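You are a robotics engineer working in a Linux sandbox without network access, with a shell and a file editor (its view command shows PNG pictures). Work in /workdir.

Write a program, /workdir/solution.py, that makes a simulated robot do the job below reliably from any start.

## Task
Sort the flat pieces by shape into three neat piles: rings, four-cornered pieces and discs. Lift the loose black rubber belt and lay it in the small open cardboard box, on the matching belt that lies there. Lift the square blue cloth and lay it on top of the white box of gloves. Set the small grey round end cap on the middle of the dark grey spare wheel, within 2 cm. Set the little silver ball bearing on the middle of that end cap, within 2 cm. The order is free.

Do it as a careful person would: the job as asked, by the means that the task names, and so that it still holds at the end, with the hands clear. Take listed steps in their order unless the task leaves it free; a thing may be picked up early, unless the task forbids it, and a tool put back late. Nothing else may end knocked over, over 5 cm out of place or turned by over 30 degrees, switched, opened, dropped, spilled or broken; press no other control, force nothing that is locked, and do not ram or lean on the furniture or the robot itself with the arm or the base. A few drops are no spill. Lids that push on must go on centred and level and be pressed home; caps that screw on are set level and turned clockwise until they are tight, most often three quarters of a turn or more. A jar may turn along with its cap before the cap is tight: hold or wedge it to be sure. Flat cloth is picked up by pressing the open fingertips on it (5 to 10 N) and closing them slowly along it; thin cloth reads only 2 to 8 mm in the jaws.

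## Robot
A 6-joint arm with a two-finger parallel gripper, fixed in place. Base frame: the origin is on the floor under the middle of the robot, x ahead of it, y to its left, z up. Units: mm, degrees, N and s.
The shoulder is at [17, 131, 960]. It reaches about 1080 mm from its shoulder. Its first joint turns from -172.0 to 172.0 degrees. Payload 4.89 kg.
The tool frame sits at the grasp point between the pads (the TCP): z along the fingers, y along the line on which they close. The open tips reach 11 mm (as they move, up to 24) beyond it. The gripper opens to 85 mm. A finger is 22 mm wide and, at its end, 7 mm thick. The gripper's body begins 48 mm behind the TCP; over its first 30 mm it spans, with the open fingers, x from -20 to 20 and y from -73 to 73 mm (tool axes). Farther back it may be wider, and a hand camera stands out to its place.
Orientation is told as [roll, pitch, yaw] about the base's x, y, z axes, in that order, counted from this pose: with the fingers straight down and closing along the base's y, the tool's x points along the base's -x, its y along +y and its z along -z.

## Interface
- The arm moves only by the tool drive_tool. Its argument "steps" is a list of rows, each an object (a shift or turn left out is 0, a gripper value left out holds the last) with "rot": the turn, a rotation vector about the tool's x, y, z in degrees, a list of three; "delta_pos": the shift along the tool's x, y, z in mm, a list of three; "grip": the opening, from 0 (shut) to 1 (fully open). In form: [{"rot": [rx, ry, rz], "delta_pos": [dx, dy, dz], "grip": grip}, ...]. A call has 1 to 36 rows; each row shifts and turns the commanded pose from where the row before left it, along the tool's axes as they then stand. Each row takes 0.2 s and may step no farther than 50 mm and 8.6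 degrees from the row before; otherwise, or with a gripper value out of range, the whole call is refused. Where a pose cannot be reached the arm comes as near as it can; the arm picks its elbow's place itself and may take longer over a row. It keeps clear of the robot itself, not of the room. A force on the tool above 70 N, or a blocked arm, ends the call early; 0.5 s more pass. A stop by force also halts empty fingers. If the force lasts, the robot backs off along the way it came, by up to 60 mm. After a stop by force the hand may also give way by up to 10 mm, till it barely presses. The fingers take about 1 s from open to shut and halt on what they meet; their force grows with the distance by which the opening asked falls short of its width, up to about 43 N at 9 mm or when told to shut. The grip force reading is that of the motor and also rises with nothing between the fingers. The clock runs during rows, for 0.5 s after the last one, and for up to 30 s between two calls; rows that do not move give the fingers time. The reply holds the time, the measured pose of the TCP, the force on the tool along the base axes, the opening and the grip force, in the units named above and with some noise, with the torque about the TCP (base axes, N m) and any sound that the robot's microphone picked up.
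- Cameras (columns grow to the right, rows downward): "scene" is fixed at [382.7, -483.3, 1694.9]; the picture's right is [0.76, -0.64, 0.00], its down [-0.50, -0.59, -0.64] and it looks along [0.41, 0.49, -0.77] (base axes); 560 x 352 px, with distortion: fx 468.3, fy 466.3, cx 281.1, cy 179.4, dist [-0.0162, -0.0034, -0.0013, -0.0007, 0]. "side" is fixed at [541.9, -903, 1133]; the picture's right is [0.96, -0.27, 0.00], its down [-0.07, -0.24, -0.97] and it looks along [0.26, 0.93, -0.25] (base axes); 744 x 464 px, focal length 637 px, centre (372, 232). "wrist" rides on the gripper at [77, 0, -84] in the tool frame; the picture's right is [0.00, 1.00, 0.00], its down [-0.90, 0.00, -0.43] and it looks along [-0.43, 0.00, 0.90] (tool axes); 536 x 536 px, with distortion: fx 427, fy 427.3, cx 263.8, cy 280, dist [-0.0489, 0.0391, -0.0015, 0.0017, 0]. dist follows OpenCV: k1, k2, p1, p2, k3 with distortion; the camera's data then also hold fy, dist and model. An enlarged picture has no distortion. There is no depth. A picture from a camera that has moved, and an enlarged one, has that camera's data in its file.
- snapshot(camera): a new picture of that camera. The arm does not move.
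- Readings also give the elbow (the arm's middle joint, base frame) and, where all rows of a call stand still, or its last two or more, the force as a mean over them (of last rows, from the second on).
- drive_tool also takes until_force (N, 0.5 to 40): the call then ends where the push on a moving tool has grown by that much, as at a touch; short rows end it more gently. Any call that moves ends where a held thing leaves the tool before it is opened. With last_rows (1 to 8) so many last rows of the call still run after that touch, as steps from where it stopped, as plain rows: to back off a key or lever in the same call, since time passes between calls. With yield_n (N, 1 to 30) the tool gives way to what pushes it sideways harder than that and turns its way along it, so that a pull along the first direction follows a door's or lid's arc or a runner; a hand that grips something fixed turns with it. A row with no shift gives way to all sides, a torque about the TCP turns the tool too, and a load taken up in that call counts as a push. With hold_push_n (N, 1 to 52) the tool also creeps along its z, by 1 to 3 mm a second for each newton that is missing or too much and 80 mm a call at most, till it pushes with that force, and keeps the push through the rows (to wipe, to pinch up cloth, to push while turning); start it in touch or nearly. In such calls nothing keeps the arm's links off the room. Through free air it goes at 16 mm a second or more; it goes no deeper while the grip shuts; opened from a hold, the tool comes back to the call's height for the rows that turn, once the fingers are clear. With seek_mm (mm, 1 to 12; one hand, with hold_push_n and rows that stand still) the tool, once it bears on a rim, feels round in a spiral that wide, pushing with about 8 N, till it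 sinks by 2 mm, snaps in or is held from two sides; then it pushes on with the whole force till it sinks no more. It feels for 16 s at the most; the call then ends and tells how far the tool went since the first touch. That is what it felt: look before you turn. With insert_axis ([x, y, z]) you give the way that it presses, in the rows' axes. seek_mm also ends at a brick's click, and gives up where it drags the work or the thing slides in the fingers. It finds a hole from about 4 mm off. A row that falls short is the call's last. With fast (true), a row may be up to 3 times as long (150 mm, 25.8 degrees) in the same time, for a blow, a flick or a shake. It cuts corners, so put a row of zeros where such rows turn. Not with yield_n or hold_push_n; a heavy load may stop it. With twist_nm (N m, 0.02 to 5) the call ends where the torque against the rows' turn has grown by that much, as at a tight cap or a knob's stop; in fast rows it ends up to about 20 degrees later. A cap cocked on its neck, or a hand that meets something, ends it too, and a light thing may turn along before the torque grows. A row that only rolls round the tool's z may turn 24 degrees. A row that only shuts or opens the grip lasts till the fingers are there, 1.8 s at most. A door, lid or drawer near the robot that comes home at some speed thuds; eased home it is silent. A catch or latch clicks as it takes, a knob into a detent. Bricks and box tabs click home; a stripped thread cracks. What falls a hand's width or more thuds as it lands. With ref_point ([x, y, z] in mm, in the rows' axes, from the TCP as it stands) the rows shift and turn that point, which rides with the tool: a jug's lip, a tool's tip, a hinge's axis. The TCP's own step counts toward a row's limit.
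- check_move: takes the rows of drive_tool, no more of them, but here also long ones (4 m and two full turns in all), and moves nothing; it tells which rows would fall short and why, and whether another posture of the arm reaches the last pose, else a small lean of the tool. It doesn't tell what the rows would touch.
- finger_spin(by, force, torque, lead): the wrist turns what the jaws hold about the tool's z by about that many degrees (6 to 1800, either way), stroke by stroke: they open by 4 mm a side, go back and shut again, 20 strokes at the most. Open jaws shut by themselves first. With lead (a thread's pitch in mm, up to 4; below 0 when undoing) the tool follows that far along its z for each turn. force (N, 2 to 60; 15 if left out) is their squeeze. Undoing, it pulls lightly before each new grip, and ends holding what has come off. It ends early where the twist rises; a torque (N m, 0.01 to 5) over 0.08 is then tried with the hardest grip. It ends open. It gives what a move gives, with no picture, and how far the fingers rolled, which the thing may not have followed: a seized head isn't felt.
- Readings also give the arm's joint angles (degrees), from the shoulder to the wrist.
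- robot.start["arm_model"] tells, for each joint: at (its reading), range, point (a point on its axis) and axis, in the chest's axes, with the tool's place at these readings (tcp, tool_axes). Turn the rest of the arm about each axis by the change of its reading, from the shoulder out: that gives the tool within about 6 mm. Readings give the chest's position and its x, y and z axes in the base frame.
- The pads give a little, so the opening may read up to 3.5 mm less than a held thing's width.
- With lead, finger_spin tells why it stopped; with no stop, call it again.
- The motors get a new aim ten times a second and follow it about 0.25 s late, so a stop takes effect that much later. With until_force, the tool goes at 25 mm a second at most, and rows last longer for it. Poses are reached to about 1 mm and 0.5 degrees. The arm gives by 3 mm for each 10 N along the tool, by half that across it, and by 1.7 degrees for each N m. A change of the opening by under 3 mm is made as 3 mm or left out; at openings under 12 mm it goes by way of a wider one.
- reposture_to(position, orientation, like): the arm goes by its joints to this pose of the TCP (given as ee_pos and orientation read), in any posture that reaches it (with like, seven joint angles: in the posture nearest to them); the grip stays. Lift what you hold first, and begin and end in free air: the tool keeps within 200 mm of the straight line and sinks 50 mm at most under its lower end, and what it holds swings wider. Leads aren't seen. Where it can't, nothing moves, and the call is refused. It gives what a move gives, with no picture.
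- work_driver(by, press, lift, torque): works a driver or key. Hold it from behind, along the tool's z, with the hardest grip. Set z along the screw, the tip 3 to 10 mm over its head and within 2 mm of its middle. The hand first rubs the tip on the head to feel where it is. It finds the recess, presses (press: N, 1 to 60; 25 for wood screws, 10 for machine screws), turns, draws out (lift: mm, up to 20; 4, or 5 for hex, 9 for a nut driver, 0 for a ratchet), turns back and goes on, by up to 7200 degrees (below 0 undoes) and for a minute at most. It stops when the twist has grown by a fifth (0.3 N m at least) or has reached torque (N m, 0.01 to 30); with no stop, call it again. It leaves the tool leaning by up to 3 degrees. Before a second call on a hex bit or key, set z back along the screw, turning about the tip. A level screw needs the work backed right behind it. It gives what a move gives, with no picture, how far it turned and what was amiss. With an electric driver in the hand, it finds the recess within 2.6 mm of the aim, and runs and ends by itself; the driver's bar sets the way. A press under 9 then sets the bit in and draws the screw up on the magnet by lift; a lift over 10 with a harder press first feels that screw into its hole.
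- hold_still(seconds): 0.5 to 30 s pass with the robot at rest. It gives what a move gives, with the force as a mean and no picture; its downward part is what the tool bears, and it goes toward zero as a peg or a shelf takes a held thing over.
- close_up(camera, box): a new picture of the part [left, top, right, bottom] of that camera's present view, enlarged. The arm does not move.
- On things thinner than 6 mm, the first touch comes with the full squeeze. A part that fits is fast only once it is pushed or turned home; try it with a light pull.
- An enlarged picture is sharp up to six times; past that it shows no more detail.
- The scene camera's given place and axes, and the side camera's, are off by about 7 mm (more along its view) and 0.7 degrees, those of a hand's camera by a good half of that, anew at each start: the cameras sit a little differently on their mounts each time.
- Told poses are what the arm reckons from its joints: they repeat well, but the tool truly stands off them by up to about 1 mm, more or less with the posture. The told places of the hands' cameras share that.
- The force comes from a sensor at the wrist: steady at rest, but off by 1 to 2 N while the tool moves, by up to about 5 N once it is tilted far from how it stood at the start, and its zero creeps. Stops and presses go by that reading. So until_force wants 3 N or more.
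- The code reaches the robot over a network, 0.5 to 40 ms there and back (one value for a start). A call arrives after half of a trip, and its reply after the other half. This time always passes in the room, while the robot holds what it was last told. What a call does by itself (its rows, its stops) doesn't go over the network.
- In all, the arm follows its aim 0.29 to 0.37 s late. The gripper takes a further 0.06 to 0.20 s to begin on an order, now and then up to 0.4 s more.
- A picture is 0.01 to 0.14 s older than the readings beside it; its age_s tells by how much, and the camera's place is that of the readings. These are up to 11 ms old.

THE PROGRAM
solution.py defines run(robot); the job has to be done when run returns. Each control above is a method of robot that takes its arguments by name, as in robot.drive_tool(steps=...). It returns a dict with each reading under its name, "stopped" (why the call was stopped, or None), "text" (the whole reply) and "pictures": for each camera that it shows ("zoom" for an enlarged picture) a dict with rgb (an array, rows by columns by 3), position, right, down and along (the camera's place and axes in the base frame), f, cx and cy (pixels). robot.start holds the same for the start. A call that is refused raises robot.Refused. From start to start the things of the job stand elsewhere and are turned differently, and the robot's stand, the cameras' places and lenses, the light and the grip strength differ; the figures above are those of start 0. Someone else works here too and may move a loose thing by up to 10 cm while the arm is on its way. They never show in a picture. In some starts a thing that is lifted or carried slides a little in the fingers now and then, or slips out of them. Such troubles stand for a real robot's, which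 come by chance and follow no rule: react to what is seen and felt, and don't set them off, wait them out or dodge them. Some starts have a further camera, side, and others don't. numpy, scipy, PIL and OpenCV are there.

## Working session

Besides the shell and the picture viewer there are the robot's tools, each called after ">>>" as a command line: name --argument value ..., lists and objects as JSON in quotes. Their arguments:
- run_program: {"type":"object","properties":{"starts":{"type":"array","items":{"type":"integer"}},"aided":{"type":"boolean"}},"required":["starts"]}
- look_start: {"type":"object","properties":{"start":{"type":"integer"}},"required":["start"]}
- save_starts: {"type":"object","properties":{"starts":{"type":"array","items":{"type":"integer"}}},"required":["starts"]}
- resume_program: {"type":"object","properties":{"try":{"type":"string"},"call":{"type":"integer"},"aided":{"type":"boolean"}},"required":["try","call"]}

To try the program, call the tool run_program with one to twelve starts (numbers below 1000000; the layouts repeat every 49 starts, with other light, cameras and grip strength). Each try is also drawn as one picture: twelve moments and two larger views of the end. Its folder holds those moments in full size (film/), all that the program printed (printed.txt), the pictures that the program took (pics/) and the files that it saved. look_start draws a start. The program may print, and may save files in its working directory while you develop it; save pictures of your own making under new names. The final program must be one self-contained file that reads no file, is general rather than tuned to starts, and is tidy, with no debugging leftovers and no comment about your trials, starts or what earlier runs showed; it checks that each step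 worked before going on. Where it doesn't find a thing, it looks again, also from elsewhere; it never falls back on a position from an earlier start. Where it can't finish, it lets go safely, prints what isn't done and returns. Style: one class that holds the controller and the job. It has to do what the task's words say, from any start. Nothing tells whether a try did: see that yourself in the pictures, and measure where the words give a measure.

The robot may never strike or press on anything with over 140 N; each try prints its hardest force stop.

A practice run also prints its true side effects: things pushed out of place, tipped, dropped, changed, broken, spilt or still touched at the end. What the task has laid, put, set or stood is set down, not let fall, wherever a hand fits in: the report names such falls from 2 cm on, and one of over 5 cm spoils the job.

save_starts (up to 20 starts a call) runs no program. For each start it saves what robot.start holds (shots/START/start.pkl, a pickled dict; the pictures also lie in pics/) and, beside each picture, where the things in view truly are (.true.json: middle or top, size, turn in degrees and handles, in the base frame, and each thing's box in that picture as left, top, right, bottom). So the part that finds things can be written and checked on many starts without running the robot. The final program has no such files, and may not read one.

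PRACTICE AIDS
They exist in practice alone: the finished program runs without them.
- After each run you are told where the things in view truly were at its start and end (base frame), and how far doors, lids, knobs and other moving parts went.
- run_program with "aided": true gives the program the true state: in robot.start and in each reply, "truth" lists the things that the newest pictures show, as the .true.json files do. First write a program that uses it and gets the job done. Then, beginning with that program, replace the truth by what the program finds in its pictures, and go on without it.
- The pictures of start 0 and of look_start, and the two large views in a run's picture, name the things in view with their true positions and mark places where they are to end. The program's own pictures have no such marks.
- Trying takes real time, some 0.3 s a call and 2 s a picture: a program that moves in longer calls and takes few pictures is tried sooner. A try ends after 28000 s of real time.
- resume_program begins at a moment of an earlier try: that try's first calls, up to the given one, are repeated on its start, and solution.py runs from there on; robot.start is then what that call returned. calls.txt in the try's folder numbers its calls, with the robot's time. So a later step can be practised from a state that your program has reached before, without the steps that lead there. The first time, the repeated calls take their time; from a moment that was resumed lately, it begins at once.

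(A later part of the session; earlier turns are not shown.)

>>> run_program --starts '[49011,98012,147013,196014,245015,294016,343017,392018,441019,490020,539021,588022]'

```text
start 49011: the program ran to its end; ended at 202 s after 122 calls; force stops 0; side effects: none; picture: runs/041_start49011/film.png
truly, at the start (base frame, mm): roll end cap middle [735.0, 314.0, 788.0], turned -141.0 degrees; spare wheel middle [893.0, 282.0, 791.0], turned 96.0 degrees; ball bearing middle [653.0, 117.0, 783.0], turned -158.0 degrees; new belt middle [875.0, 400.0, 786.0]; belt box middle [679.0, 499.0, 796.0], turned -30.0 degrees; microfibre cloth middle [682.0, -202.0, 783.0], its own corners [[562.0, -90.0, 783.0], [568.0, -314.0, 784.0], [795.0, -309.0, 783.0], [788.0, -85.0, 784.0]], 100% lying open; box of nitrile gloves middle [893.0, -187.0, 813.0], turned 103.0 degrees
truly, at the end (base frame, mm): roll end cap middle [891.0, 282.0, 811.0], turned -162.0 degrees; spare wheel middle [893.0, 282.0, 791.0], turned 96.0 degrees; ball bearing middle [891.0, 281.0, 822.0], turned -154.0 degrees; new belt middle [678.0, 502.0, 804.0]; belt box middle [679.0, 499.0, 796.0], turned -30.0 degrees; microfibre cloth middle [889.0, -188.0, 851.0], its own corners [[910.0, -151.0, 849.0], [787.0, -172.0, 807.0], [795.0, -194.0, 818.0], [926.0, -213.0, 849.0]], 51% lying open; box of nitrile gloves middle [893.0, -187.0, 813.0], turned 103.0 degrees; drill clutch ring middle [1002.0, -356.0, 978.0], turned to 60.0 degrees (shut 0.0, open 120.0); yellow direction slider middle [959.0, -376.0, 951.0], slid to 0.0 (shut -5.0, open 5.0); drill chuck middle [1031.0, -343.0, 978.0], turned to 0.0 degrees (shut 0.0, open 360.0); brown cordless drill middle [936.0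, -387.0, 916.0], turned 25.0 degrees; drill trigger middle [973.0, -370.0, 934.0], slid to -0.0 (shut 0.0, open 8.0); brown-band battery middle [955.0, -378.0, 811.0], turned 25.0 degrees; sole plate screw middle [1062.0, -6.0, 828.0], turned -90.0 degrees; black pen torch middle [1136.0, -200.0, 791.0], turned -90.0 degrees
truly, parts that move: belt box lid turns from 0 (shut) to 150 (open) degrees: 150 at the start, 150 to 150 on the way, 150 at the end; worn bristle barrel turns from 0 (shut) to 360 (open) degrees: -0 at the start, -0 to -0 on the way, -0 at the end; white height cam turns from 0 (shut) to 180 (open) degrees: 0 at the start, 0 to 0 on the way, 0 at the end; west vacuum wheel turns from 0 (shut) to 360 (open) degrees: -0 at the start, -0 to -0 on the way, -0 at the end; yellow direction slider slides from -5 (shut) to 5 (open) mm: 0 at the start, 0 to 0 on the way, 0 at the end; drill trigger slides from 0 (shut) to 8 (open) mm: -0 at the start, -0 to -0 on the way, -0 at the end; drill clutch ring turns from 0 (shut) to 120 (open) degrees: 60 at the start, 60 to 60 on the way, 60 at the end; drill chuck turns from 0 (shut) to 360 (open) degrees: 0 at the start, 0 to 0 on the way, 0 at the end
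All four steps are done and checked.

start 98012: the program ran to its end; ended at 202 s after 122 calls; force stops 0; side effects: none; picture: runs/041_start98012/film.png
truly, at the start (base frame, mm): roll end cap middle [783.0, 468.0, 788.0], turned -108.0 degrees; spare wheel middle [876.0, 266.0, 791.0], turned 30.0 degrees; ball bearing middle [761.0, 296.0, 783.0], turned 14.0 degrees; new belt middle [875.0, 450.0, 786.0]; belt box middle [745.0, 705.0, 796.0], turned 12.0 degrees; microfibre cloth middle [682.0, -152.0, 783.0], its own corners [[562.0, -40.0, 783.0], [569.0, -264.0, 784.0], [795.0, -259.0, 783.0], [788.0, -35.0, 784.0]], 100% lying open; box of nitrile gloves middle [942.0, -114.0, 813.0], turned 8.0 degrees
truly, at the end (base frame, mm): roll end cap middle [876.0, 266.0, 811.0], turned -162.0 degrees; spare wheel middle [876.0, 266.0, 791.0], turned 30.0 degrees; ball bearing middle [877.0, 267.0, 822.0], turned 6.0 degrees; new belt middle [743.0, 708.0, 804.0]; belt box middle [745.0, 705.0, 796.0], turned 12.0 degrees; microfibre cloth middle [935.0, -111.0, 855.0], its own corners [[948.0, -93.0, 849.0], [814.0, -78.0, 843.0], [825.0, -105.0, 850.0], [968.0, -139.0, 849.0]], 53% lying open; box of nitrile gloves middle [942.0, -114.0, 813.0], turned 8.0 degrees; drill clutch ring middle [1002.0, -306.0, 978.0], turned to 60.0 degrees (shut 0.0, open 120.0); drill chuck middle [1031.0, -293.0, 978.0], turned to 0.0 degrees (shut 0.0, open 360.0); yellow direction slider middle [959.0, -326.0, 951.0], slid to 0.0 (shut -5.0, open 5.0); drill trigger middle [973.0, -320.0, 934.0], slid to -0.0 (shut 0.0, open 8.0); brown cordless drill middle [936.0, -337.0, 916.0], turned 25.0 degrees; sole plate screw middle [1062.0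, 44.0, 828.0], turned -90.0 degrees; brown-band battery middle [955.0, -328.0, 811.0], turned 25.0 degrees; black pen torch middle [1136.0, -150.0, 791.0], turned -90.0 degrees
truly, parts that move: worn bristle barrel turns from 0 (shut) to 360 (open) degrees: -0 at the start, -0 to -0 on the way, -0 at the end; white height cam turns from 0 (shut) to 180 (open) degrees: 0 at the start, 0 to 0 on the way, 0 at the end; belt box lid turns from 0 (shut) to 150 (open) degrees: 150 at the start, 150 to 150 on the way, 150 at the end; new bristle barrel turns from 0 (shut) to 360 (open) degrees: 0 at the start, 0 to 0 on the way, 0 at the end; west vacuum wheel turns from 0 (shut) to 360 (open) degrees: -0 at the start, -0 to -0 on the way, -0 at the end; drill trigger slides from 0 (shut) to 8 (open) mm: -0 at the start, -0 to -0 on the way, -0 at the end; drill clutch ring turns from 0 (shut) to 120 (open) degrees: 60 at the start, 60 to 60 on the way, 60 at the end; drill chuck turns from 0 (shut) to 360 (open) degrees: 0 at the start, 0 to 0 on the way, 0 at the end
All four steps are done and checked.

start 147013: the program ran to its end; ended at 208 s after 122 calls; force stops 0; side effects: none; picture: runs/041_start147013/film.png
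truly, at the start (base frame, mm): roll end cap middle [816.0, 361.0, 788.0], turned 101.0 degrees; spare wheel middle [757.0, 245.0, 791.0], turned -110.0 degrees; ball bearing middle [620.0, 239.0, 783.0], turned 15.0 degrees; new belt middle [925.0, 400.0, 786.0]; belt box middle [726.0, 558.0, 796.0], turned 107.0 degrees; microfibre cloth middle [732.0, -202.0, 783.0], its own corners [[612.0, -90.0, 783.0], [618.0, -314.0, 784.0], [845.0, -309.0, 783.0], [838.0, -85.0, 784.0]], 100% lying open; box of nitrile gloves middle [958.0, -97.0, 813.0], turned -113.0 degrees; belt box lid middle [613.0, 523.0, 845.0], turned to 150.0 degrees (shut 0.0, open 150.0)
truly, at the end (base frame, mm): roll end cap middle [754.0, 246.0, 811.0], turned 109.0 degrees; spare wheel middle [757.0, 245.0, 791.0], turned -110.0 degrees; ball bearing middle [755.0, 246.0, 822.0], turned 19.0 degrees; new belt middle [722.0, 554.0, 802.0]; belt box middle [726.0, 558.0, 796.0], turned 107.0 degrees; microfibre cloth middle [953.0, -97.0, 850.0], its own corners [[993.0, -79.0, 849.0], [873.0, -19.0, 818.0], [877.0, -48.0, 812.0], [954.0, -146.0, 849.0]], 49% lying open; box of nitrile gloves middle [958.0, -97.0, 813.0], turned -113.0 degrees; drill clutch ring middle [1052.0, -356.0, 978.0], turned to 60.0 degrees (shut 0.0, open 120.0); drill chuck middle [1081.0, -343.0, 978.0], turned to 0.0 degrees (shut 0.0, open 360.0); drill trigger middle [1023.0, -370.0, 934.0], slid to -0.0 (shut 0.0, open 8.0); brown cordless drill middle [986.0, -387.0, 916.0], turned 25.0 degrees; sole plate screw middle [1112.0, -6.0, 828.0], turned -90.0 degrees; sole plate screw middle [1170.0, 3.0, 852.0], turned -90.0 degrees; brown-band battery middle [1005.0, -378.0, 811.0], turned 25.0 degrees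; worn bristle barrel middle [1136.0, 141.0, 820.0], turned to -0.0 degrees (shut 0.0, open 360.0)
truly, parts that move: belt box lid turns from 0 (shut) to 150 (open) degrees: 150 at the start, 150 to 150 on the way, 150 at the end; worn bristle barrel turns from 0 (shut) to 360 (open) degrees: -0 at the start, -0 to -0 on the way, -0 at the end; white height cam turns from 0 (shut) to 180 (open) degrees: 0 at the start, 0 to 0 on the way, 0 at the end; west vacuum wheel turns from 0 (shut) to 360 (open) degrees: -0 at the start, -0 to -0 on the way, -0 at the end; drill trigger slides from 0 (shut) to 8 (open) mm: -0 at the start, -0 to -0 on the way, -0 at the end; drill clutch ring turns from 0 (shut) to 120 (open) degrees: 60 at the start, 60 to 60 on the way, 60 at the end; drill chuck turns from 0 (shut) to 360 (open) degrees: 0 at the start, 0 to 0 on the way, 0 at the end; yellow direction slider slides from -5 (shut) to 5 (open) mm: 0 at the start, 0 to 0 on the way, 0 at the end
All four steps are done and checked.

start 196014: the program ran to its end; ended at 203 s after 122 calls; force stops 0; side effects: none; picture: runs/041_start196014/film.png
truly, at the start (base frame, mm): roll end cap middle [644.0, 243.0, 788.0], turned -141.0 degrees; spare wheel middle [958.0, 107.0, 791.0], turned -66.0 degrees; ball bearing middle [781.0, -53.0, 783.0], turned -144.0 degrees; new belt middle [875.0, 400.0, 786.0]; belt box middle [625.0, 545.0, 796.0], turned -73.0 degrees; microfibre cloth middle [682.0, -202.0, 783.0], its own corners [[562.0, -90.0, 783.0], [569.0, -314.0, 784.0], [795.0, -309.0, 783.0], [788.0, -85.0, 784.0]], 100% lying open; box of nitrile gloves middle [950.0, -95.0, 813.0], turned -102.0 degrees
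truly, at the end (base frame, mm): roll end cap middle [956.0, 108.0, 811.0], turned -173.0 degrees; spare wheel middle [958.0, 107.0, 791.0], turned -66.0 degrees; ball bearing middle [957.0, 109.0, 822.0], turned -138.0 degrees; new belt middle [623.0, 548.0, 804.0]; belt box middle [625.0, 545.0, 796.0], turned -73.0 degrees; microfibre cloth middle [945.0, -94.0, 850.0], its own corners [[980.0, -71.0, 849.0], [853.0, -35.0, 817.0], [861.0, -46.0, 817.0], [981.0, -203.0, 849.0]], 50% lying open; box of nitrile gloves middle [950.0, -95.0, 813.0], turned -102.0 degrees; drill clutch ring middle [1002.0, -356.0, 978.0], turned to 60.0 degrees (shut 0.0, open 120.0); drill chuck middle [1031.0, -342.0, 978.0], turned to 0.0 degrees (shut 0.0, open 360.0); sole plate screw middle [1062.0, -6.0, 828.0], turned -90.0 degrees; drill trigger middle [973.0, -369.0, 934.0], slid to -0.0 (shut 0.0, open 8.0); brown cordless drill middle [936.0, -386.0, 916.0], turned 25.0 degrees; sole plate screw middle [1120.0, 3.0, 852.0], turned -90.0 degrees; worn bristle barrel middle [1086.0, 141.0, 820.0], turned to -0.0 degrees (shut 0.0, open 360.0); black pen torch middle [1136.0, -200.0, 791.0], turned -90.0 degrees; brown-band battery middle [955.0, -377.0, 811.0], turned 25.0 degrees
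truly, parts that move: belt box lid turns from 0 (shut) to 150 (open) degrees: 150 at the start, 150 to 150 on the way, 150 at the end; worn bristle barrel turns from 0 (shut) to 360 (open) degrees: -0 at the start, -0 to -0 on the way, -0 at the end; white height cam turns from 0 (shut) to 180 (open) degrees: 0 at the start, 0 to 0 on the way, 0 at the end; new bristle barrel turns from 0 (shut) to 360 (open) degrees: 0 at the start, 0 to 0 on the way, 0 at the end; east vacuum wheel turns from 0 (shut) to 360 (open) degrees: 0 at the start, 0 to 0 on the way, 0 at the end; west vacuum wheel turns from 0 (shut) to 360 (open) degrees: -0 at the start, -0 to -0 on the way, -0 at the end; drill trigger slides from 0 (shut) to 8 (open) mm: -0 at the start, -0 to -0 on the way, -0 at the end; drill clutch ring turns from 0 (shut) to 120 (open) degrees: 60 at the start, 60 to 60 on the way, 60 at the end
All four steps are done and checked.

start 245015: the program ran to its end; ended at 195 s after 122 calls; force stops 0; side effects: none; picture: runs/041_start245015/film.png
truly, at the start (base frame, mm): roll end cap middle [731.0, 270.0, 788.0], turned -71.0 degrees; spare wheel middle [779.0, 76.0, 791.0], turned -168.0 degrees; ball bearing middle [636.0, 246.0, 783.0], turned -22.0 degrees; new belt middle [875.0, 450.0, 786.0]; belt box middle [593.0, 473.0, 796.0], turned -92.0 degrees; microfibre cloth middle [682.0, -152.0, 783.0], its own corners [[562.0, -40.0, 783.0], [569.0, -264.0, 784.0], [795.0, -259.0, 783.0], [788.0, -35.0, 784.0]], 100% lying open; box of nitrile gloves middle [915.0, -88.0, 813.0], turned -5.0 degrees
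truly, at the end (base frame, mm): roll end cap middle [778.0, 75.0, 811.0], turned -84.0 degrees; spare wheel middle [779.0, 76.0, 791.0], turned -168.0 degrees; ball bearing middle [779.0, 75.0, 822.0], turned -31.0 degrees; new belt middle [591.0, 476.0, 804.0]; belt box middle [593.0, 473.0, 796.0], turned -92.0 degrees; microfibre cloth middle [911.0, -87.0, 855.0], its own corners [[938.0, -72.0, 849.0], [800.0, -19.0, 847.0], [800.0, -70.0, 848.0], [935.0, -121.0, 849.0]], 56% lying open; box of nitrile gloves middle [915.0, -88.0, 813.0], turned -5.0 degrees; drill clutch ring middle [1002.0, -306.0, 978.0], turned to 60.0 degrees (shut 0.0, open 120.0); drill chuck middle [1031.0, -292.0, 978.0], turned to 0.0 degrees (shut 0.0, open 360.0); yellow direction slider middle [959.0, -326.0, 951.0], slid to 0.0 (shut -5.0, open 5.0); drill trigger middle [973.0, -319.0, 934.0], slid to -0.0 (shut 0.0, open 8.0); brown cordless drill middle [936.0, -336.0, 916.0], turned 25.0 degrees; sole plate screw middle [1062.0, 44.0, 828.0], turned -90.0 degrees; brown-band battery middle [955.0, -327.0, 811.0], turned 25.0 degrees; black pen torch middle [1136.0, -150.0, 791.0], turned -90.0 degrees
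truly, parts that move: belt box lid turns from 0 (shut) to 150 (open) degrees: 150 at the start, 150 to 150 on the way, 150 at the end; worn bristle barrel turns from 0 (shut) to 360 (open) degrees: -0 at the start, -0 to -0 on the way, -0 at the end; white height cam turns from 0 (shut) to 180 (open) degrees: 0 at the start, 0 to 0 on the way, 0 at the end; west vacuum wheel turns from 0 (shut) to 360 (open) degrees: -0 at the start, -0 to -0 on the way, -0 at the end; drill trigger slides from 0 (shut) to 8 (open) mm: -0 at the start, -0 to -0 on the way, -0 at the end; yellow direction slider slides from -5 (shut) to 5 (open) mm: 0 at the start, 0 to 0 on the way, 0 at the end; drill clutch ring turns from 0 (shut) to 120 (open) degrees: 60 at the start, 60 to 60 on the way, 60 at the end; drill chuck turns from 0 (shut) to 360 (open) degrees: 0 at the start, 0 to 0 on the way, 0 at the end
All four steps are done and checked.

start 294016: the program ran to its end; ended at 196 s after 122 calls; force stops 0; side effects: none; picture: runs/041_start294016/film.png
truly, at the start (base frame, mm): roll end cap middle [669.0, -7.0, 788.0], turned -60.0 degrees; spare wheel middle [915.0, 82.0, 791.0], turned 171.0 degrees; ball bearing middle [613.0, 122.0, 783.0], turned -62.0 degrees; new belt middle [825.0, 400.0, 786.0]; belt box middle [606.0, 345.0, 796.0], turned -55.0 degrees; microfibre cloth middle [632.0, -202.0, 783.0], its own corners [[512.0, -90.0, 783.0], [518.0, -314.0, 784.0], [745.0, -309.0, 783.0], [738.0, -85.0, 784.0]], 100% lying open; box of nitrile gloves middle [875.0, -180.0, 813.0], turned 99.0 degrees; boxed belt middle [606.0, 345.0, 790.0]; belt box lid middle [703.0, 412.0, 845.0], turned to 150.0 degrees (shut 0.0, open 150.0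)
truly, at the end (base frame, mm): roll end cap middle [913.0, 82.0, 811.0], turned -85.0 degrees; spare wheel middle [915.0, 82.0, 791.0], turned 171.0 degrees; ball bearing middle [914.0, 82.0, 822.0], turned -53.0 degrees; new belt middle [604.0, 341.0, 804.0]; belt box middle [606.0, 345.0, 796.0], turned -55.0 degrees; microfibre cloth middle [872.0, -179.0, 851.0], its own corners [[889.0, -150.0, 849.0], [769.0, -166.0, 809.0], [778.0, -182.0, 819.0], [911.0, -199.0, 849.0]], 49% lying open; box of nitrile gloves middle [875.0, -180.0, 813.0], turned 99.0 degrees; drill clutch ring middle [952.0, -356.0, 978.0], turned to 60.0 degrees (shut 0.0, open 120.0); drill chuck middle [981.0, -343.0, 978.0], turned to 0.0 degrees (shut 0.0, open 360.0); yellow direction slider middle [909.0, -376.0, 951.0], slid to 0.0 (shut -5.0, open 5.0); drill trigger middle [923.0, -370.0, 934.0], slid to -0.0 (shut 0.0, open 8.0); brown cordless drill middle [886.0, -387.0, 916.0], turned 25.0 degrees; sole plate screw middle [1012.0, -6.0, 828.0], turned -90.0 degrees; brown-band battery middle [905.0, -378.0, 811.0], turned 25.0 degrees; black pen torch middle [1086.0, -200.0, 791.0], turned -90.0 degrees
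truly, parts that move: belt box lid turns from 0 (shut) to 150 (open) degrees: 150 at the start, 150 to 150 on the way, 150 at the end; yellow direction slider slides from -5 (shut) to 5 (open) mm: 0 at the start, 0 to 0 on the way, 0 at the end; drill trigger slides from 0 (shut) to 8 (open) mm: -0 at the start, -0 to -0 on the way, -0 at the end; drill clutch ring turns from 0 (shut) to 120 (open) degrees: 60 at the start, 60 to 60 on the way, 60 at the end; worn bristle barrel turns from 0 (shut) to 360 (open) degrees: -0 at the start, -0 to -0 on the way, -0 at the end; white height cam turns from 0 (shut) to 180 (open) degrees: 0 at the start, 0 to 0 on the way, 0 at the end; east vacuum wheel turns from 0 (shut) to 360 (open) degrees: 0 at the start, 0 to 0 on the way, 0 at the end; drill chuck turns from 0 (shut) to 360 (open) degrees: 0 at the start, 0 to 0 on the way, 0 at the end
All four steps are done and checked.

start 343017: the program ran to its end; ended at 200 s after 122 calls; force stops 0; side effects: none; picture: runs/041_start343017/film.png
truly, at the start (base frame, mm): roll end cap middle [726.0, 291.0, 788.0], turned 17.0 degrees; spare wheel middle [887.0, 204.0, 791.0], turned -87.0 degrees; ball bearing middle [796.0, 169.0, 783.0], turned -109.0 degrees; new belt middle [875.0, 350.0, 786.0]; belt box middle [656.0, 440.0, 796.0], turned 45.0 degrees; microfibre cloth middle [682.0, -252.0, 783.0], its own corners [[562.0, -140.0, 783.0], [568.0, -364.0, 784.0], [795.0, -359.0, 783.0], [788.0, -135.0, 784.0]], 100% lying open; box of nitrile gloves middle [940.0, -143.0, 813.0], turned -92.0 degrees; belt box lid middle [572.0, 523.0, 845.0], turned to 150.0 degrees (shut 0.0, open 150.0); boxed belt middle [656.0, 440.0, 790.0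]
truly, at the end (base frame, mm): roll end cap middle [885.0, 203.0, 811.0], turned 14.0 degrees; spare wheel middle [887.0, 204.0, 791.0], turned -87.0 degrees; ball bearing middle [886.0, 203.0, 822.0], turned -110.0 degrees; new belt middle [656.0, 444.0, 804.0]; belt box middle [656.0, 440.0, 796.0], turned 45.0 degrees; microfibre cloth middle [936.0, -142.0, 851.0], its own corners [[967.0, -112.0, 849.0], [845.0, -94.0, 805.0], [851.0, -136.0, 810.0], [955.0, -192.0, 849.0]], 51% lying open; box of nitrile gloves middle [940.0, -143.0, 813.0], turned -92.0 degrees; drill clutch ring middle [1002.0, -406.0, 978.0], turned to 60.0 degrees (shut 0.0, open 120.0); drill chuck middle [1031.0, -393.0, 978.0], turned to 0.0 degrees (shut 0.0, open 360.0); sole plate screw middle [1062.0, -56.0, 828.0], turned -90.0 degrees; yellow direction slider middle [959.0, -426.0, 951.0], slid to 0.0 (shut -5.0, open 5.0); brown cordless drill middle [936.0, -437.0, 916.0], turned 25.0 degrees; sole plate screw middle [1120.0, -47.0, 852.0], turned -90.0 degrees; worn bristle barrel middle [1086.0, 91.0, 820.0], turned to -0.0 degrees (shut 0.0, open 360.0); black pen torch middle [1136.0, -250.0, 791.0], turned -90.0 degrees; brown-band battery middle [955.0, -428.0, 811.0], turned 25.0 degrees
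truly, parts that move: belt box lid turns from 0 (shut) to 150 (open) degrees: 150 at the start, 150 to 150 on the way, 150 at the end; worn bristle barrel turns from 0 (shut) to 360 (open) degrees: -0 at the start, -0 to -0 on the way, -0 at the end; white height cam turns from 0 (shut) to 180 (open) degrees: 0 at the start, 0 to 0 on the way, 0 at the end; new bristle barrel turns from 0 (shut) to 360 (open) degrees: 0 at the start, 0 to 0 on the way, 0 at the end; west vacuum wheel turns from 0 (shut) to 360 (open) degrees: -0 at the start, -0 to -0 on the way, -0 at the end; yellow direction slider slides from -5 (shut) to 5 (open) mm: 0 at the start, 0 to 0 on the way, 0 at the end; drill clutch ring turns from 0 (shut) to 120 (open) degrees: 60 at the start, 60 to 60 on the way, 60 at the end; drill chuck turns from 0 (shut) to 360 (open) degrees: 0 at the start, 0 to 0 on the way, 0 at the end
All four steps are done and checked.

start 392018: the program ran to its end; ended at 195 s after 122 calls; force stops 0; side effects: none; picture: runs/041_start392018/film.png
truly, at the start (base frame, mm): roll end cap middle [840.0, 157.0, 788.0], turned 125.0 degrees; spare wheel middle [948.0, 189.0, 791.0], turned -56.0 degrees; ball bearing middle [749.0, 102.0, 783.0], turned -125.0 degrees; new belt middle [925.0, 400.0, 786.0]; belt box middle [858.0, 595.0, 796.0], turned -150.0 degrees; microfibre cloth middle [732.0, -202.0, 783.0], its own corners [[612.0, -90.0, 783.0], [618.0, -314.0, 784.0], [845.0, -309.0, 783.0], [838.0, -85.0, 784.0]], 100% lying open; box of nitrile gloves middle [1003.0, -182.0, 813.0], turned -67.0 degrees
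truly, at the end (base frame, mm): roll end cap middle [946.0, 190.0, 811.0], turned 102.0 degrees; spare wheel middle [948.0, 189.0, 791.0], turned -56.0 degrees; ball bearing middle [948.0, 190.0, 822.0], turned -129.0 degrees; new belt middle [855.0, 592.0, 804.0]; belt box middle [858.0, 595.0, 796.0], turned -150.0 degrees; microfibre cloth middle [1002.0, -182.0, 849.0], its own corners [[1018.0, -137.0, 849.0], [898.0, -172.0, 807.0], [922.0, -218.0, 804.0], [1046.0, -199.0, 849.0]], 54% lying open; box of nitrile gloves middle [1003.0, -182.0, 813.0], turned -67.0 degrees; drill clutch ring middle [1052.0, -356.0, 978.0], turned to 60.0 degrees (shut 0.0, open 120.0); yellow direction slider middle [1009.0, -376.0, 951.0], slid to 0.0 (shut -5.0, open 5.0); drill chuck middle [1081.0, -343.0, 978.0], turned to 0.0 degrees (shut 0.0, open 360.0); brown cordless drill middle [986.0, -387.0, 916.0], turned 25.0 degrees; drill trigger middle [1023.0, -370.0, 934.0], slid to -0.0 (shut 0.0, open 8.0); sole plate screw middle [1112.0, -6.0, 828.0], turned -90.0 degrees; brown-band battery middle [1005.0, -378.0, 811.0], turned 25.0 degrees; sole plate screw middle [1170.0, 3.0, 852.0], turned -90.0 degrees; black pen torch middle [1186.0, -200.0, 791.0], turned -90.0 degrees
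truly, parts that move: belt box lid turns from 0 (shut) to 150 (open) degrees: 150 at the start, 150 to 150 on the way, 150 at the end; worn bristle barrel turns from 0 (shut) to 360 (open) degrees: -0 at the start, -0 to -0 on the way, -0 at the end; new bristle barrel turns from 0 (shut) to 360 (open) degrees: 0 at the start, 0 to 0 on the way, 0 at the end; white height cam turns from 0 (shut) to 180 (open) degrees: 0 at the start, 0 to 0 on the way, 0 at the end; west vacuum wheel turns from 0 (shut) to 360 (open) degrees: -0 at the start, -0 to -0 on the way, -0 at the end; east vacuum wheel turns from 0 (shut) to 360 (open) degrees: 0 at the start, 0 to 0 on the way, 0 at the end; drill clutch ring turns from 0 (shut) to 120 (open) degrees: 60 at the start, 60 to 60 on the way, 60 at the end; drill chuck turns from 0 (shut) to 360 (open) degrees: 0 at the start, 0 to 0 on the way, 0 at the end
All four steps are done and checked.

start 441019: the program ran to its end; ended at 205 s after 122 calls; force stops 0; side effects: none; picture: runs/041_start441019/film.png
truly, at the start (base frame, mm): roll end cap middle [700.0, 182.0, 788.0], turned 160.0 degrees; spare wheel middle [878.0, 182.0, 791.0], turned 109.0 degrees; ball bearing middle [781.0, 17.0, 783.0], turned 83.0 degrees; new belt middle [875.0, 400.0, 786.0]; belt box middle [673.0, 323.0, 796.0], turned -6.0 degrees; microfibre cloth middle [682.0, -202.0, 783.0], its own corners [[562.0, -90.0, 783.0], [568.0, -314.0, 784.0], [795.0, -309.0, 783.0], [788.0, -85.0, 784.0]], 100% lying open; box of nitrile gloves middle [939.0, -197.0, 813.0], turned 6.0 degrees
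truly, at the end (base frame, mm): roll end cap middle [876.0, 181.0, 811.0], turned -168.0 degrees; spare wheel middle [878.0, 182.0, 791.0], turned 109.0 degrees; ball bearing middle [877.0, 181.0, 822.0], turned 95.0 degrees; new belt middle [670.0, 325.0, 804.0]; belt box middle [673.0, 323.0, 796.0], turned -6.0 degrees; microfibre cloth middle [935.0, -187.0, 852.0], its own corners [[965.0, -184.0, 849.0], [826.0, -132.0, 814.0], [822.0, -221.0, 865.0], [965.0, -194.0, 849.0]], 56% lying open; box of nitrile gloves middle [939.0, -197.0, 813.0], turned 6.0 degrees; drill clutch ring middle [1002.0, -356.0, 978.0], turned to 60.0 degrees (shut 0.0, open 120.0); yellow direction slider middle [959.0, -376.0, 951.0], slid to 0.0 (shut -5.0, open 5.0); drill chuck middle [1031.0, -343.0, 978.0], turned to 0.0 degrees (shut 0.0, open 360.0); brown cordless drill middle [936.0, -387.0, 916.0], turned 25.0 degrees; drill trigger middle [973.0, -370.0, 934.0], slid to -0.0 (shut 0.0, open 8.0); brown-band battery middle [955.0, -378.0, 811.0], turned 25.0 degrees; sole plate screw middle [1062.0, -6.0, 828.0], turned -90.0 degrees; sole plate screw middle [1120.0, 3.0, 852.0], turned -90.0 degrees; black pen torch middle [1136.0, -200.0, 791.0], turned -90.0 degrees
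truly, parts that move: belt box lid turns from 0 (shut) to 150 (open) degrees: 150 at the start, 150 to 150 on the way, 150 at the end; worn bristle barrel turns from 0 (shut) to 360 (open) degrees: -0 at the start, -0 to -0 on the way, -0 at the end; white height cam turns from 0 (shut) to 180 (open) degrees: 0 at the start, 0 to 0 on the way, 0 at the end; west vacuum wheel turns from 0 (shut) to 360 (open) degrees: -0 at the start, -0 to -0 on the way, -0 at the end; east vacuum wheel turns from 0 (shut) to 360 (open) degrees: 0 at the start, 0 to 0 on the way, 0 at the end; drill trigger slides from 0 (shut) to 8 (open) mm: -0 at the start, -0 to -0 on the way, -0 at the end; drill clutch ring turns from 0 (shut) to 120 (open) degrees: 60 at the start, 60 to 60 on the way, 60 at the end; drill chuck turns from 0 (shut) to 360 (open) degrees: 0 at the start, 0 to 0 on the way, 0 at the end
All four steps are done and checked.

start 490020: the program ran to its end; ended at 200 s after 122 calls; force stops 0; side effects: none; picture: runs/041_start490020/film.png
truly, at the start (base frame, mm): roll end cap middle [582.0, 81.0, 788.0], turned -153.0 degrees; spare wheel middle [758.0, 189.0, 791.0], turned 65.0 degrees; ball bearing middle [740.0, 47.0, 783.0], turned -91.0 degrees; new belt middle [825.0, 450.0, 786.0]; belt box middle [577.0, 702.0, 796.0], turned -152.0 degrees; microfibre cloth middle [632.0, -152.0, 783.0], its own corners [[512.0, -40.0, 783.0], [519.0, -264.0, 784.0], [745.0, -259.0, 783.0], [738.0, -35.0, 784.0]], 100% lying open; box of nitrile gloves middle [866.0, -111.0, 813.0], turned 56.0 degrees; belt box lid middle [633.0, 597.0, 845.0], turned to 150.0 degrees (shut 0.0, open 150.0); boxed belt middle [577.0, 702.0, 790.0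]
truly, at the end (base frame, mm): roll end cap middle [757.0, 188.0, 811.0], turned -165.0 degrees; spare wheel middle [758.0, 189.0, 791.0], turned 65.0 degrees; ball bearing middle [756.0, 187.0, 822.0], turned -97.0 degrees; new belt middle [574.0, 704.0, 804.0]; belt box middle [577.0, 702.0, 796.0], turned -152.0 degrees; microfibre cloth middle [864.0, -113.0, 855.0], its own corners [[854.0, -70.0, 849.0], [750.0, -177.0, 851.0], [802.0, -209.0, 848.0], [903.0, -104.0, 849.0]], 58% lying open; box of nitrile gloves middle [866.0, -111.0, 813.0], turned 56.0 degrees; drill clutch ring middle [952.0, -306.0, 978.0], turned to 60.0 degrees (shut 0.0, open 120.0); drill chuck middle [981.0, -293.0, 978.0], turned to 0.0 degrees (shut 0.0, open 360.0); yellow direction slider middle [909.0, -326.0, 951.0], slid to 0.0 (shut -5.0, open 5.0); drill trigger middle [923.0, -320.0, 934.0], slid to -0.0 (shut 0.0, open 8.0); brown cordless drill middle [886.0, -337.0, 916.0], turned 25.0 degrees; brown-band battery middle [905.0, -328.0, 811.0], turned 25.0 degrees; black pen torch middle [1086.0, -150.0, 791.0], turned -90.0 degrees
truly, parts that move: belt box lid turns from 0 (shut) to 150 (open) degrees: 150 at the start, 150 to 150 on the way, 150 at the end; drill trigger slides from 0 (shut) to 8 (open) mm: -0 at the start, -0 to -0 on the way, -0 at the end; drill clutch ring turns from 0 (shut) to 120 (open) degrees: 60 at the start, 60 to 60 on the way, 60 at the end; yellow direction slider slides from -5 (shut) to 5 (open) mm: 0 at the start, 0 to 0 on the way, 0 at the end; worn bristle barrel turns from 0 (shut) to 360 (open) degrees: -0 at the start, -0 to -0 on the way, -0 at the end; white height cam turns from 0 (shut) to 180 (open) degrees: 0 at the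 start, 0 to 0 on the way, 0 at the end; new bristle barrel turns from 0 (shut) to 360 (open) degrees: 0 at the start, 0 to 0 on the way, 0 at the end; drill chuck turns from 0 (shut) to 360 (open) degrees: 0 at the start, 0 to 0 on the way, 0 at the end
All four steps are done and checked.

start 539021: the program ran to its end; ended at 206 s after 122 calls; force stops 0; side effects: none; picture: runs/041_start539021/film.png
truly, at the start (base frame, mm): roll end cap middle [659.0, 292.0, 788.0], turned -55.0 degrees; spare wheel middle [643.0, 127.0, 791.0], turned 94.0 degrees; ball bearing middle [604.0, 30.0, 783.0], turned -61.0 degrees; new belt middle [875.0, 400.0, 786.0]; belt box middle [696.0, 595.0, 796.0], turned -108.0 degrees; microfibre cloth middle [682.0, -202.0, 783.0], its own corners [[562.0, -90.0, 783.0], [568.0, -314.0, 784.0], [795.0, -309.0, 783.0], [788.0, -85.0, 784.0]], 100% lying open; box of nitrile gloves middle [897.0, -160.0, 813.0], turned -103.0 degrees
truly, at the end (base frame, mm): roll end cap middle [642.0, 124.0, 811.0], turned -78.0 degrees; spare wheel middle [643.0, 127.0, 791.0], turned 94.0 degrees; ball bearing middle [642.0, 124.0, 822.0], turned -108.0 degrees; new belt middle [697.0, 589.0, 802.0]; belt box middle [696.0, 595.0, 796.0], turned -108.0 degrees; microfibre cloth middle [892.0, -160.0, 849.0], its own corners [[929.0, -136.0, 849.0], [805.0, -93.0, 814.0], [810.0, -122.0, 810.0], [922.0, -265.0, 850.0]], 51% lying open; box of nitrile gloves middle [897.0, -160.0, 813.0], turned -103.0 degrees; drill clutch ring middle [1002.0, -356.0, 978.0], turned to 60.0 degrees (shut 0.0, open 120.0); yellow direction slider middle [959.0, -376.0, 951.0], slid to 0.0 (shut -5.0, open 5.0); drill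 chuck middle [1031.0, -343.0, 978.0], turned to 0.0 degrees (shut 0.0, open 360.0); brown cordless drill middle [936.0, -387.0, 916.0], turned 25.0 degrees; drill trigger middle [973.0, -370.0, 934.0], slid to -0.0 (shut 0.0, open 8.0); brown-band battery middle [955.0, -378.0, 811.0], turned 25.0 degrees; black pen torch middle [1136.0, -200.0, 791.0], turned -90.0 degrees
truly, parts that move: belt box lid turns from 0 (shut) to 150 (open) degrees: 150 at the start, 150 to 150 on the way, 150 at the end; worn bristle barrel turns from 0 (shut) to 360 (open) degrees: -0 at the start, -0 to -0 on the way, -0 at the end; white height cam turns from 0 (shut) to 180 (open) degrees: 0 at the start, 0 to 0 on the way, 0 at the end; west vacuum wheel turns from 0 (shut) to 360 (open) degrees: -0 at the start, -0 to -0 on the way, -0 at the end; new bristle barrel turns from 0 (shut) to 360 (open) degrees: 0 at the start, 0 to 0 on the way, 0 at the end; drill trigger slides from 0 (shut) to 8 (open) mm: -0 at the start, -0 to -0 on the way, -0 at the end; drill clutch ring turns from 0 (shut) to 120 (open) degrees: 60 at the start, 60 to 60 on the way, 60 at the end; drill chuck turns from 0 (shut) to 360 (open) degrees: 0 at the start, 0 to 0 on the way, 0 at the end
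All four steps are done and checked.

start 588022: the program ran to its end; ended at 194 s after 122 calls; force stops 0; side effects: none; picture: runs/041_start588022/film.png
truly, at the start (base frame, mm): roll end cap middle [633.0, 119.0, 788.0], turned -16.0 degrees; spare wheel middle [772.0, 269.0, 791.0], turned -45.0 degrees; ball bearing middle [691.0, -65.0, 783.0], turned 164.0 degrees; new belt middle [825.0, 400.0, 786.0]; belt box middle [552.0, 270.0, 796.0], turned 13.0 degrees; microfibre cloth middle [632.0, -202.0, 783.0], its own corners [[512.0, -90.0, 783.0], [518.0, -314.0, 784.0], [745.0, -309.0, 783.0], [738.0, -85.0, 784.0]], 100% lying open; box of nitrile gloves middle [831.0, -77.0, 813.0], turned -91.0 degrees; brown cordless drill middle [886.0, -387.0, 916.0], turned 25.0 degrees
truly, at the end (base frame, mm): roll end cap middle [769.0, 268.0, 811.0], turned 20.0 degrees; spare wheel middle [772.0, 269.0, 791.0], turned -45.0 degrees; ball bearing middle [769.0, 269.0, 822.0], turned 94.0 degrees; new belt middle [547.0, 271.0, 801.0]; belt box middle [552.0, 270.0, 796.0], turned 13.0 degrees; microfibre cloth middle [823.0, -77.0, 850.0], its own corners [[857.0, -46.0, 849.0], [725.0, -39.0, 809.0], [734.0, -53.0, 808.0], [845.0, -117.0, 849.0]], 49% lying open; box of nitrile gloves middle [831.0, -77.0, 813.0], turned -91.0 degrees; drill clutch ring middle [952.0, -356.0, 978.0], turned to 60.0 degrees (shut 0.0, open 120.0); drill chuck middle [981.0, -343.0, 978.0], turned to 0.0 degrees (shut 0.0, open 360.0); sole plate screw middle [1012.0, -6.0, 828.0], turned -90.0 degrees; drill trigger middle [923.0, -370.0, 934.0], slid to -0.0 (shut 0.0, open 8.0); brown cordless drill middle [886.0, -387.0, 916.0],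 turned 25.0 degrees; sole plate screw middle [1070.0, 3.0, 852.0], turned -90.0 degrees; worn bristle barrel middle [1036.0, 141.0, 820.0], turned to -0.0 degrees (shut 0.0, open 360.0)
truly, parts that move: drill trigger slides from 0 (shut) to 8 (open) mm: -0 at the start, -0 to -0 on the way, -0 at the end; drill clutch ring turns from 0 (shut) to 120 (open) degrees: 60 at the start, 60 to 60 on the way, 60 at the end; yellow direction slider slides from -5 (shut) to 5 (open) mm: 0 at the start, 0 to 0 on the way, 0 at the end; belt box lid turns from 0 (shut) to 150 (open) degrees: 150 at the start, 150 to 150 on the way, 150 at the end; worn bristle barrel turns from 0 (shut) to 360 (open) degrees: -0 at the start, -0 to -0 on the way, -0 at the end; white height cam turns from 0 (shut) to 180 (open) degrees: 0 at the start, 0 to 0 on the way, 0 at the end; new bristle barrel turns from 0 (shut) to 360 (open) degrees: 0 at the start, 0 to 0 on the way, 0 at the end; drill chuck turns from 0 (shut) to 360 (open) degrees: 0 at the start, 0 to 0 on the way, 0 at the end
All four steps are done and checked.
```

```bash
cd /workdir; md5sum solution.py; python -c "print([(n,n%49) for n in (637023,686024,735025,784026,833027,882028,931029,980030,4931,9832,14733,19634)])"
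```

```text
5505ebe542b7070e28467e4a85a378fd  solution.py
[(637023, 23), (686024, 24), (735025, 25), (784026, 26), (833027, 27), (882028, 28), (931029, 29), (980030, 30), (4931, 31), (9832, 32), (14733, 33), (19634, 34)]
```

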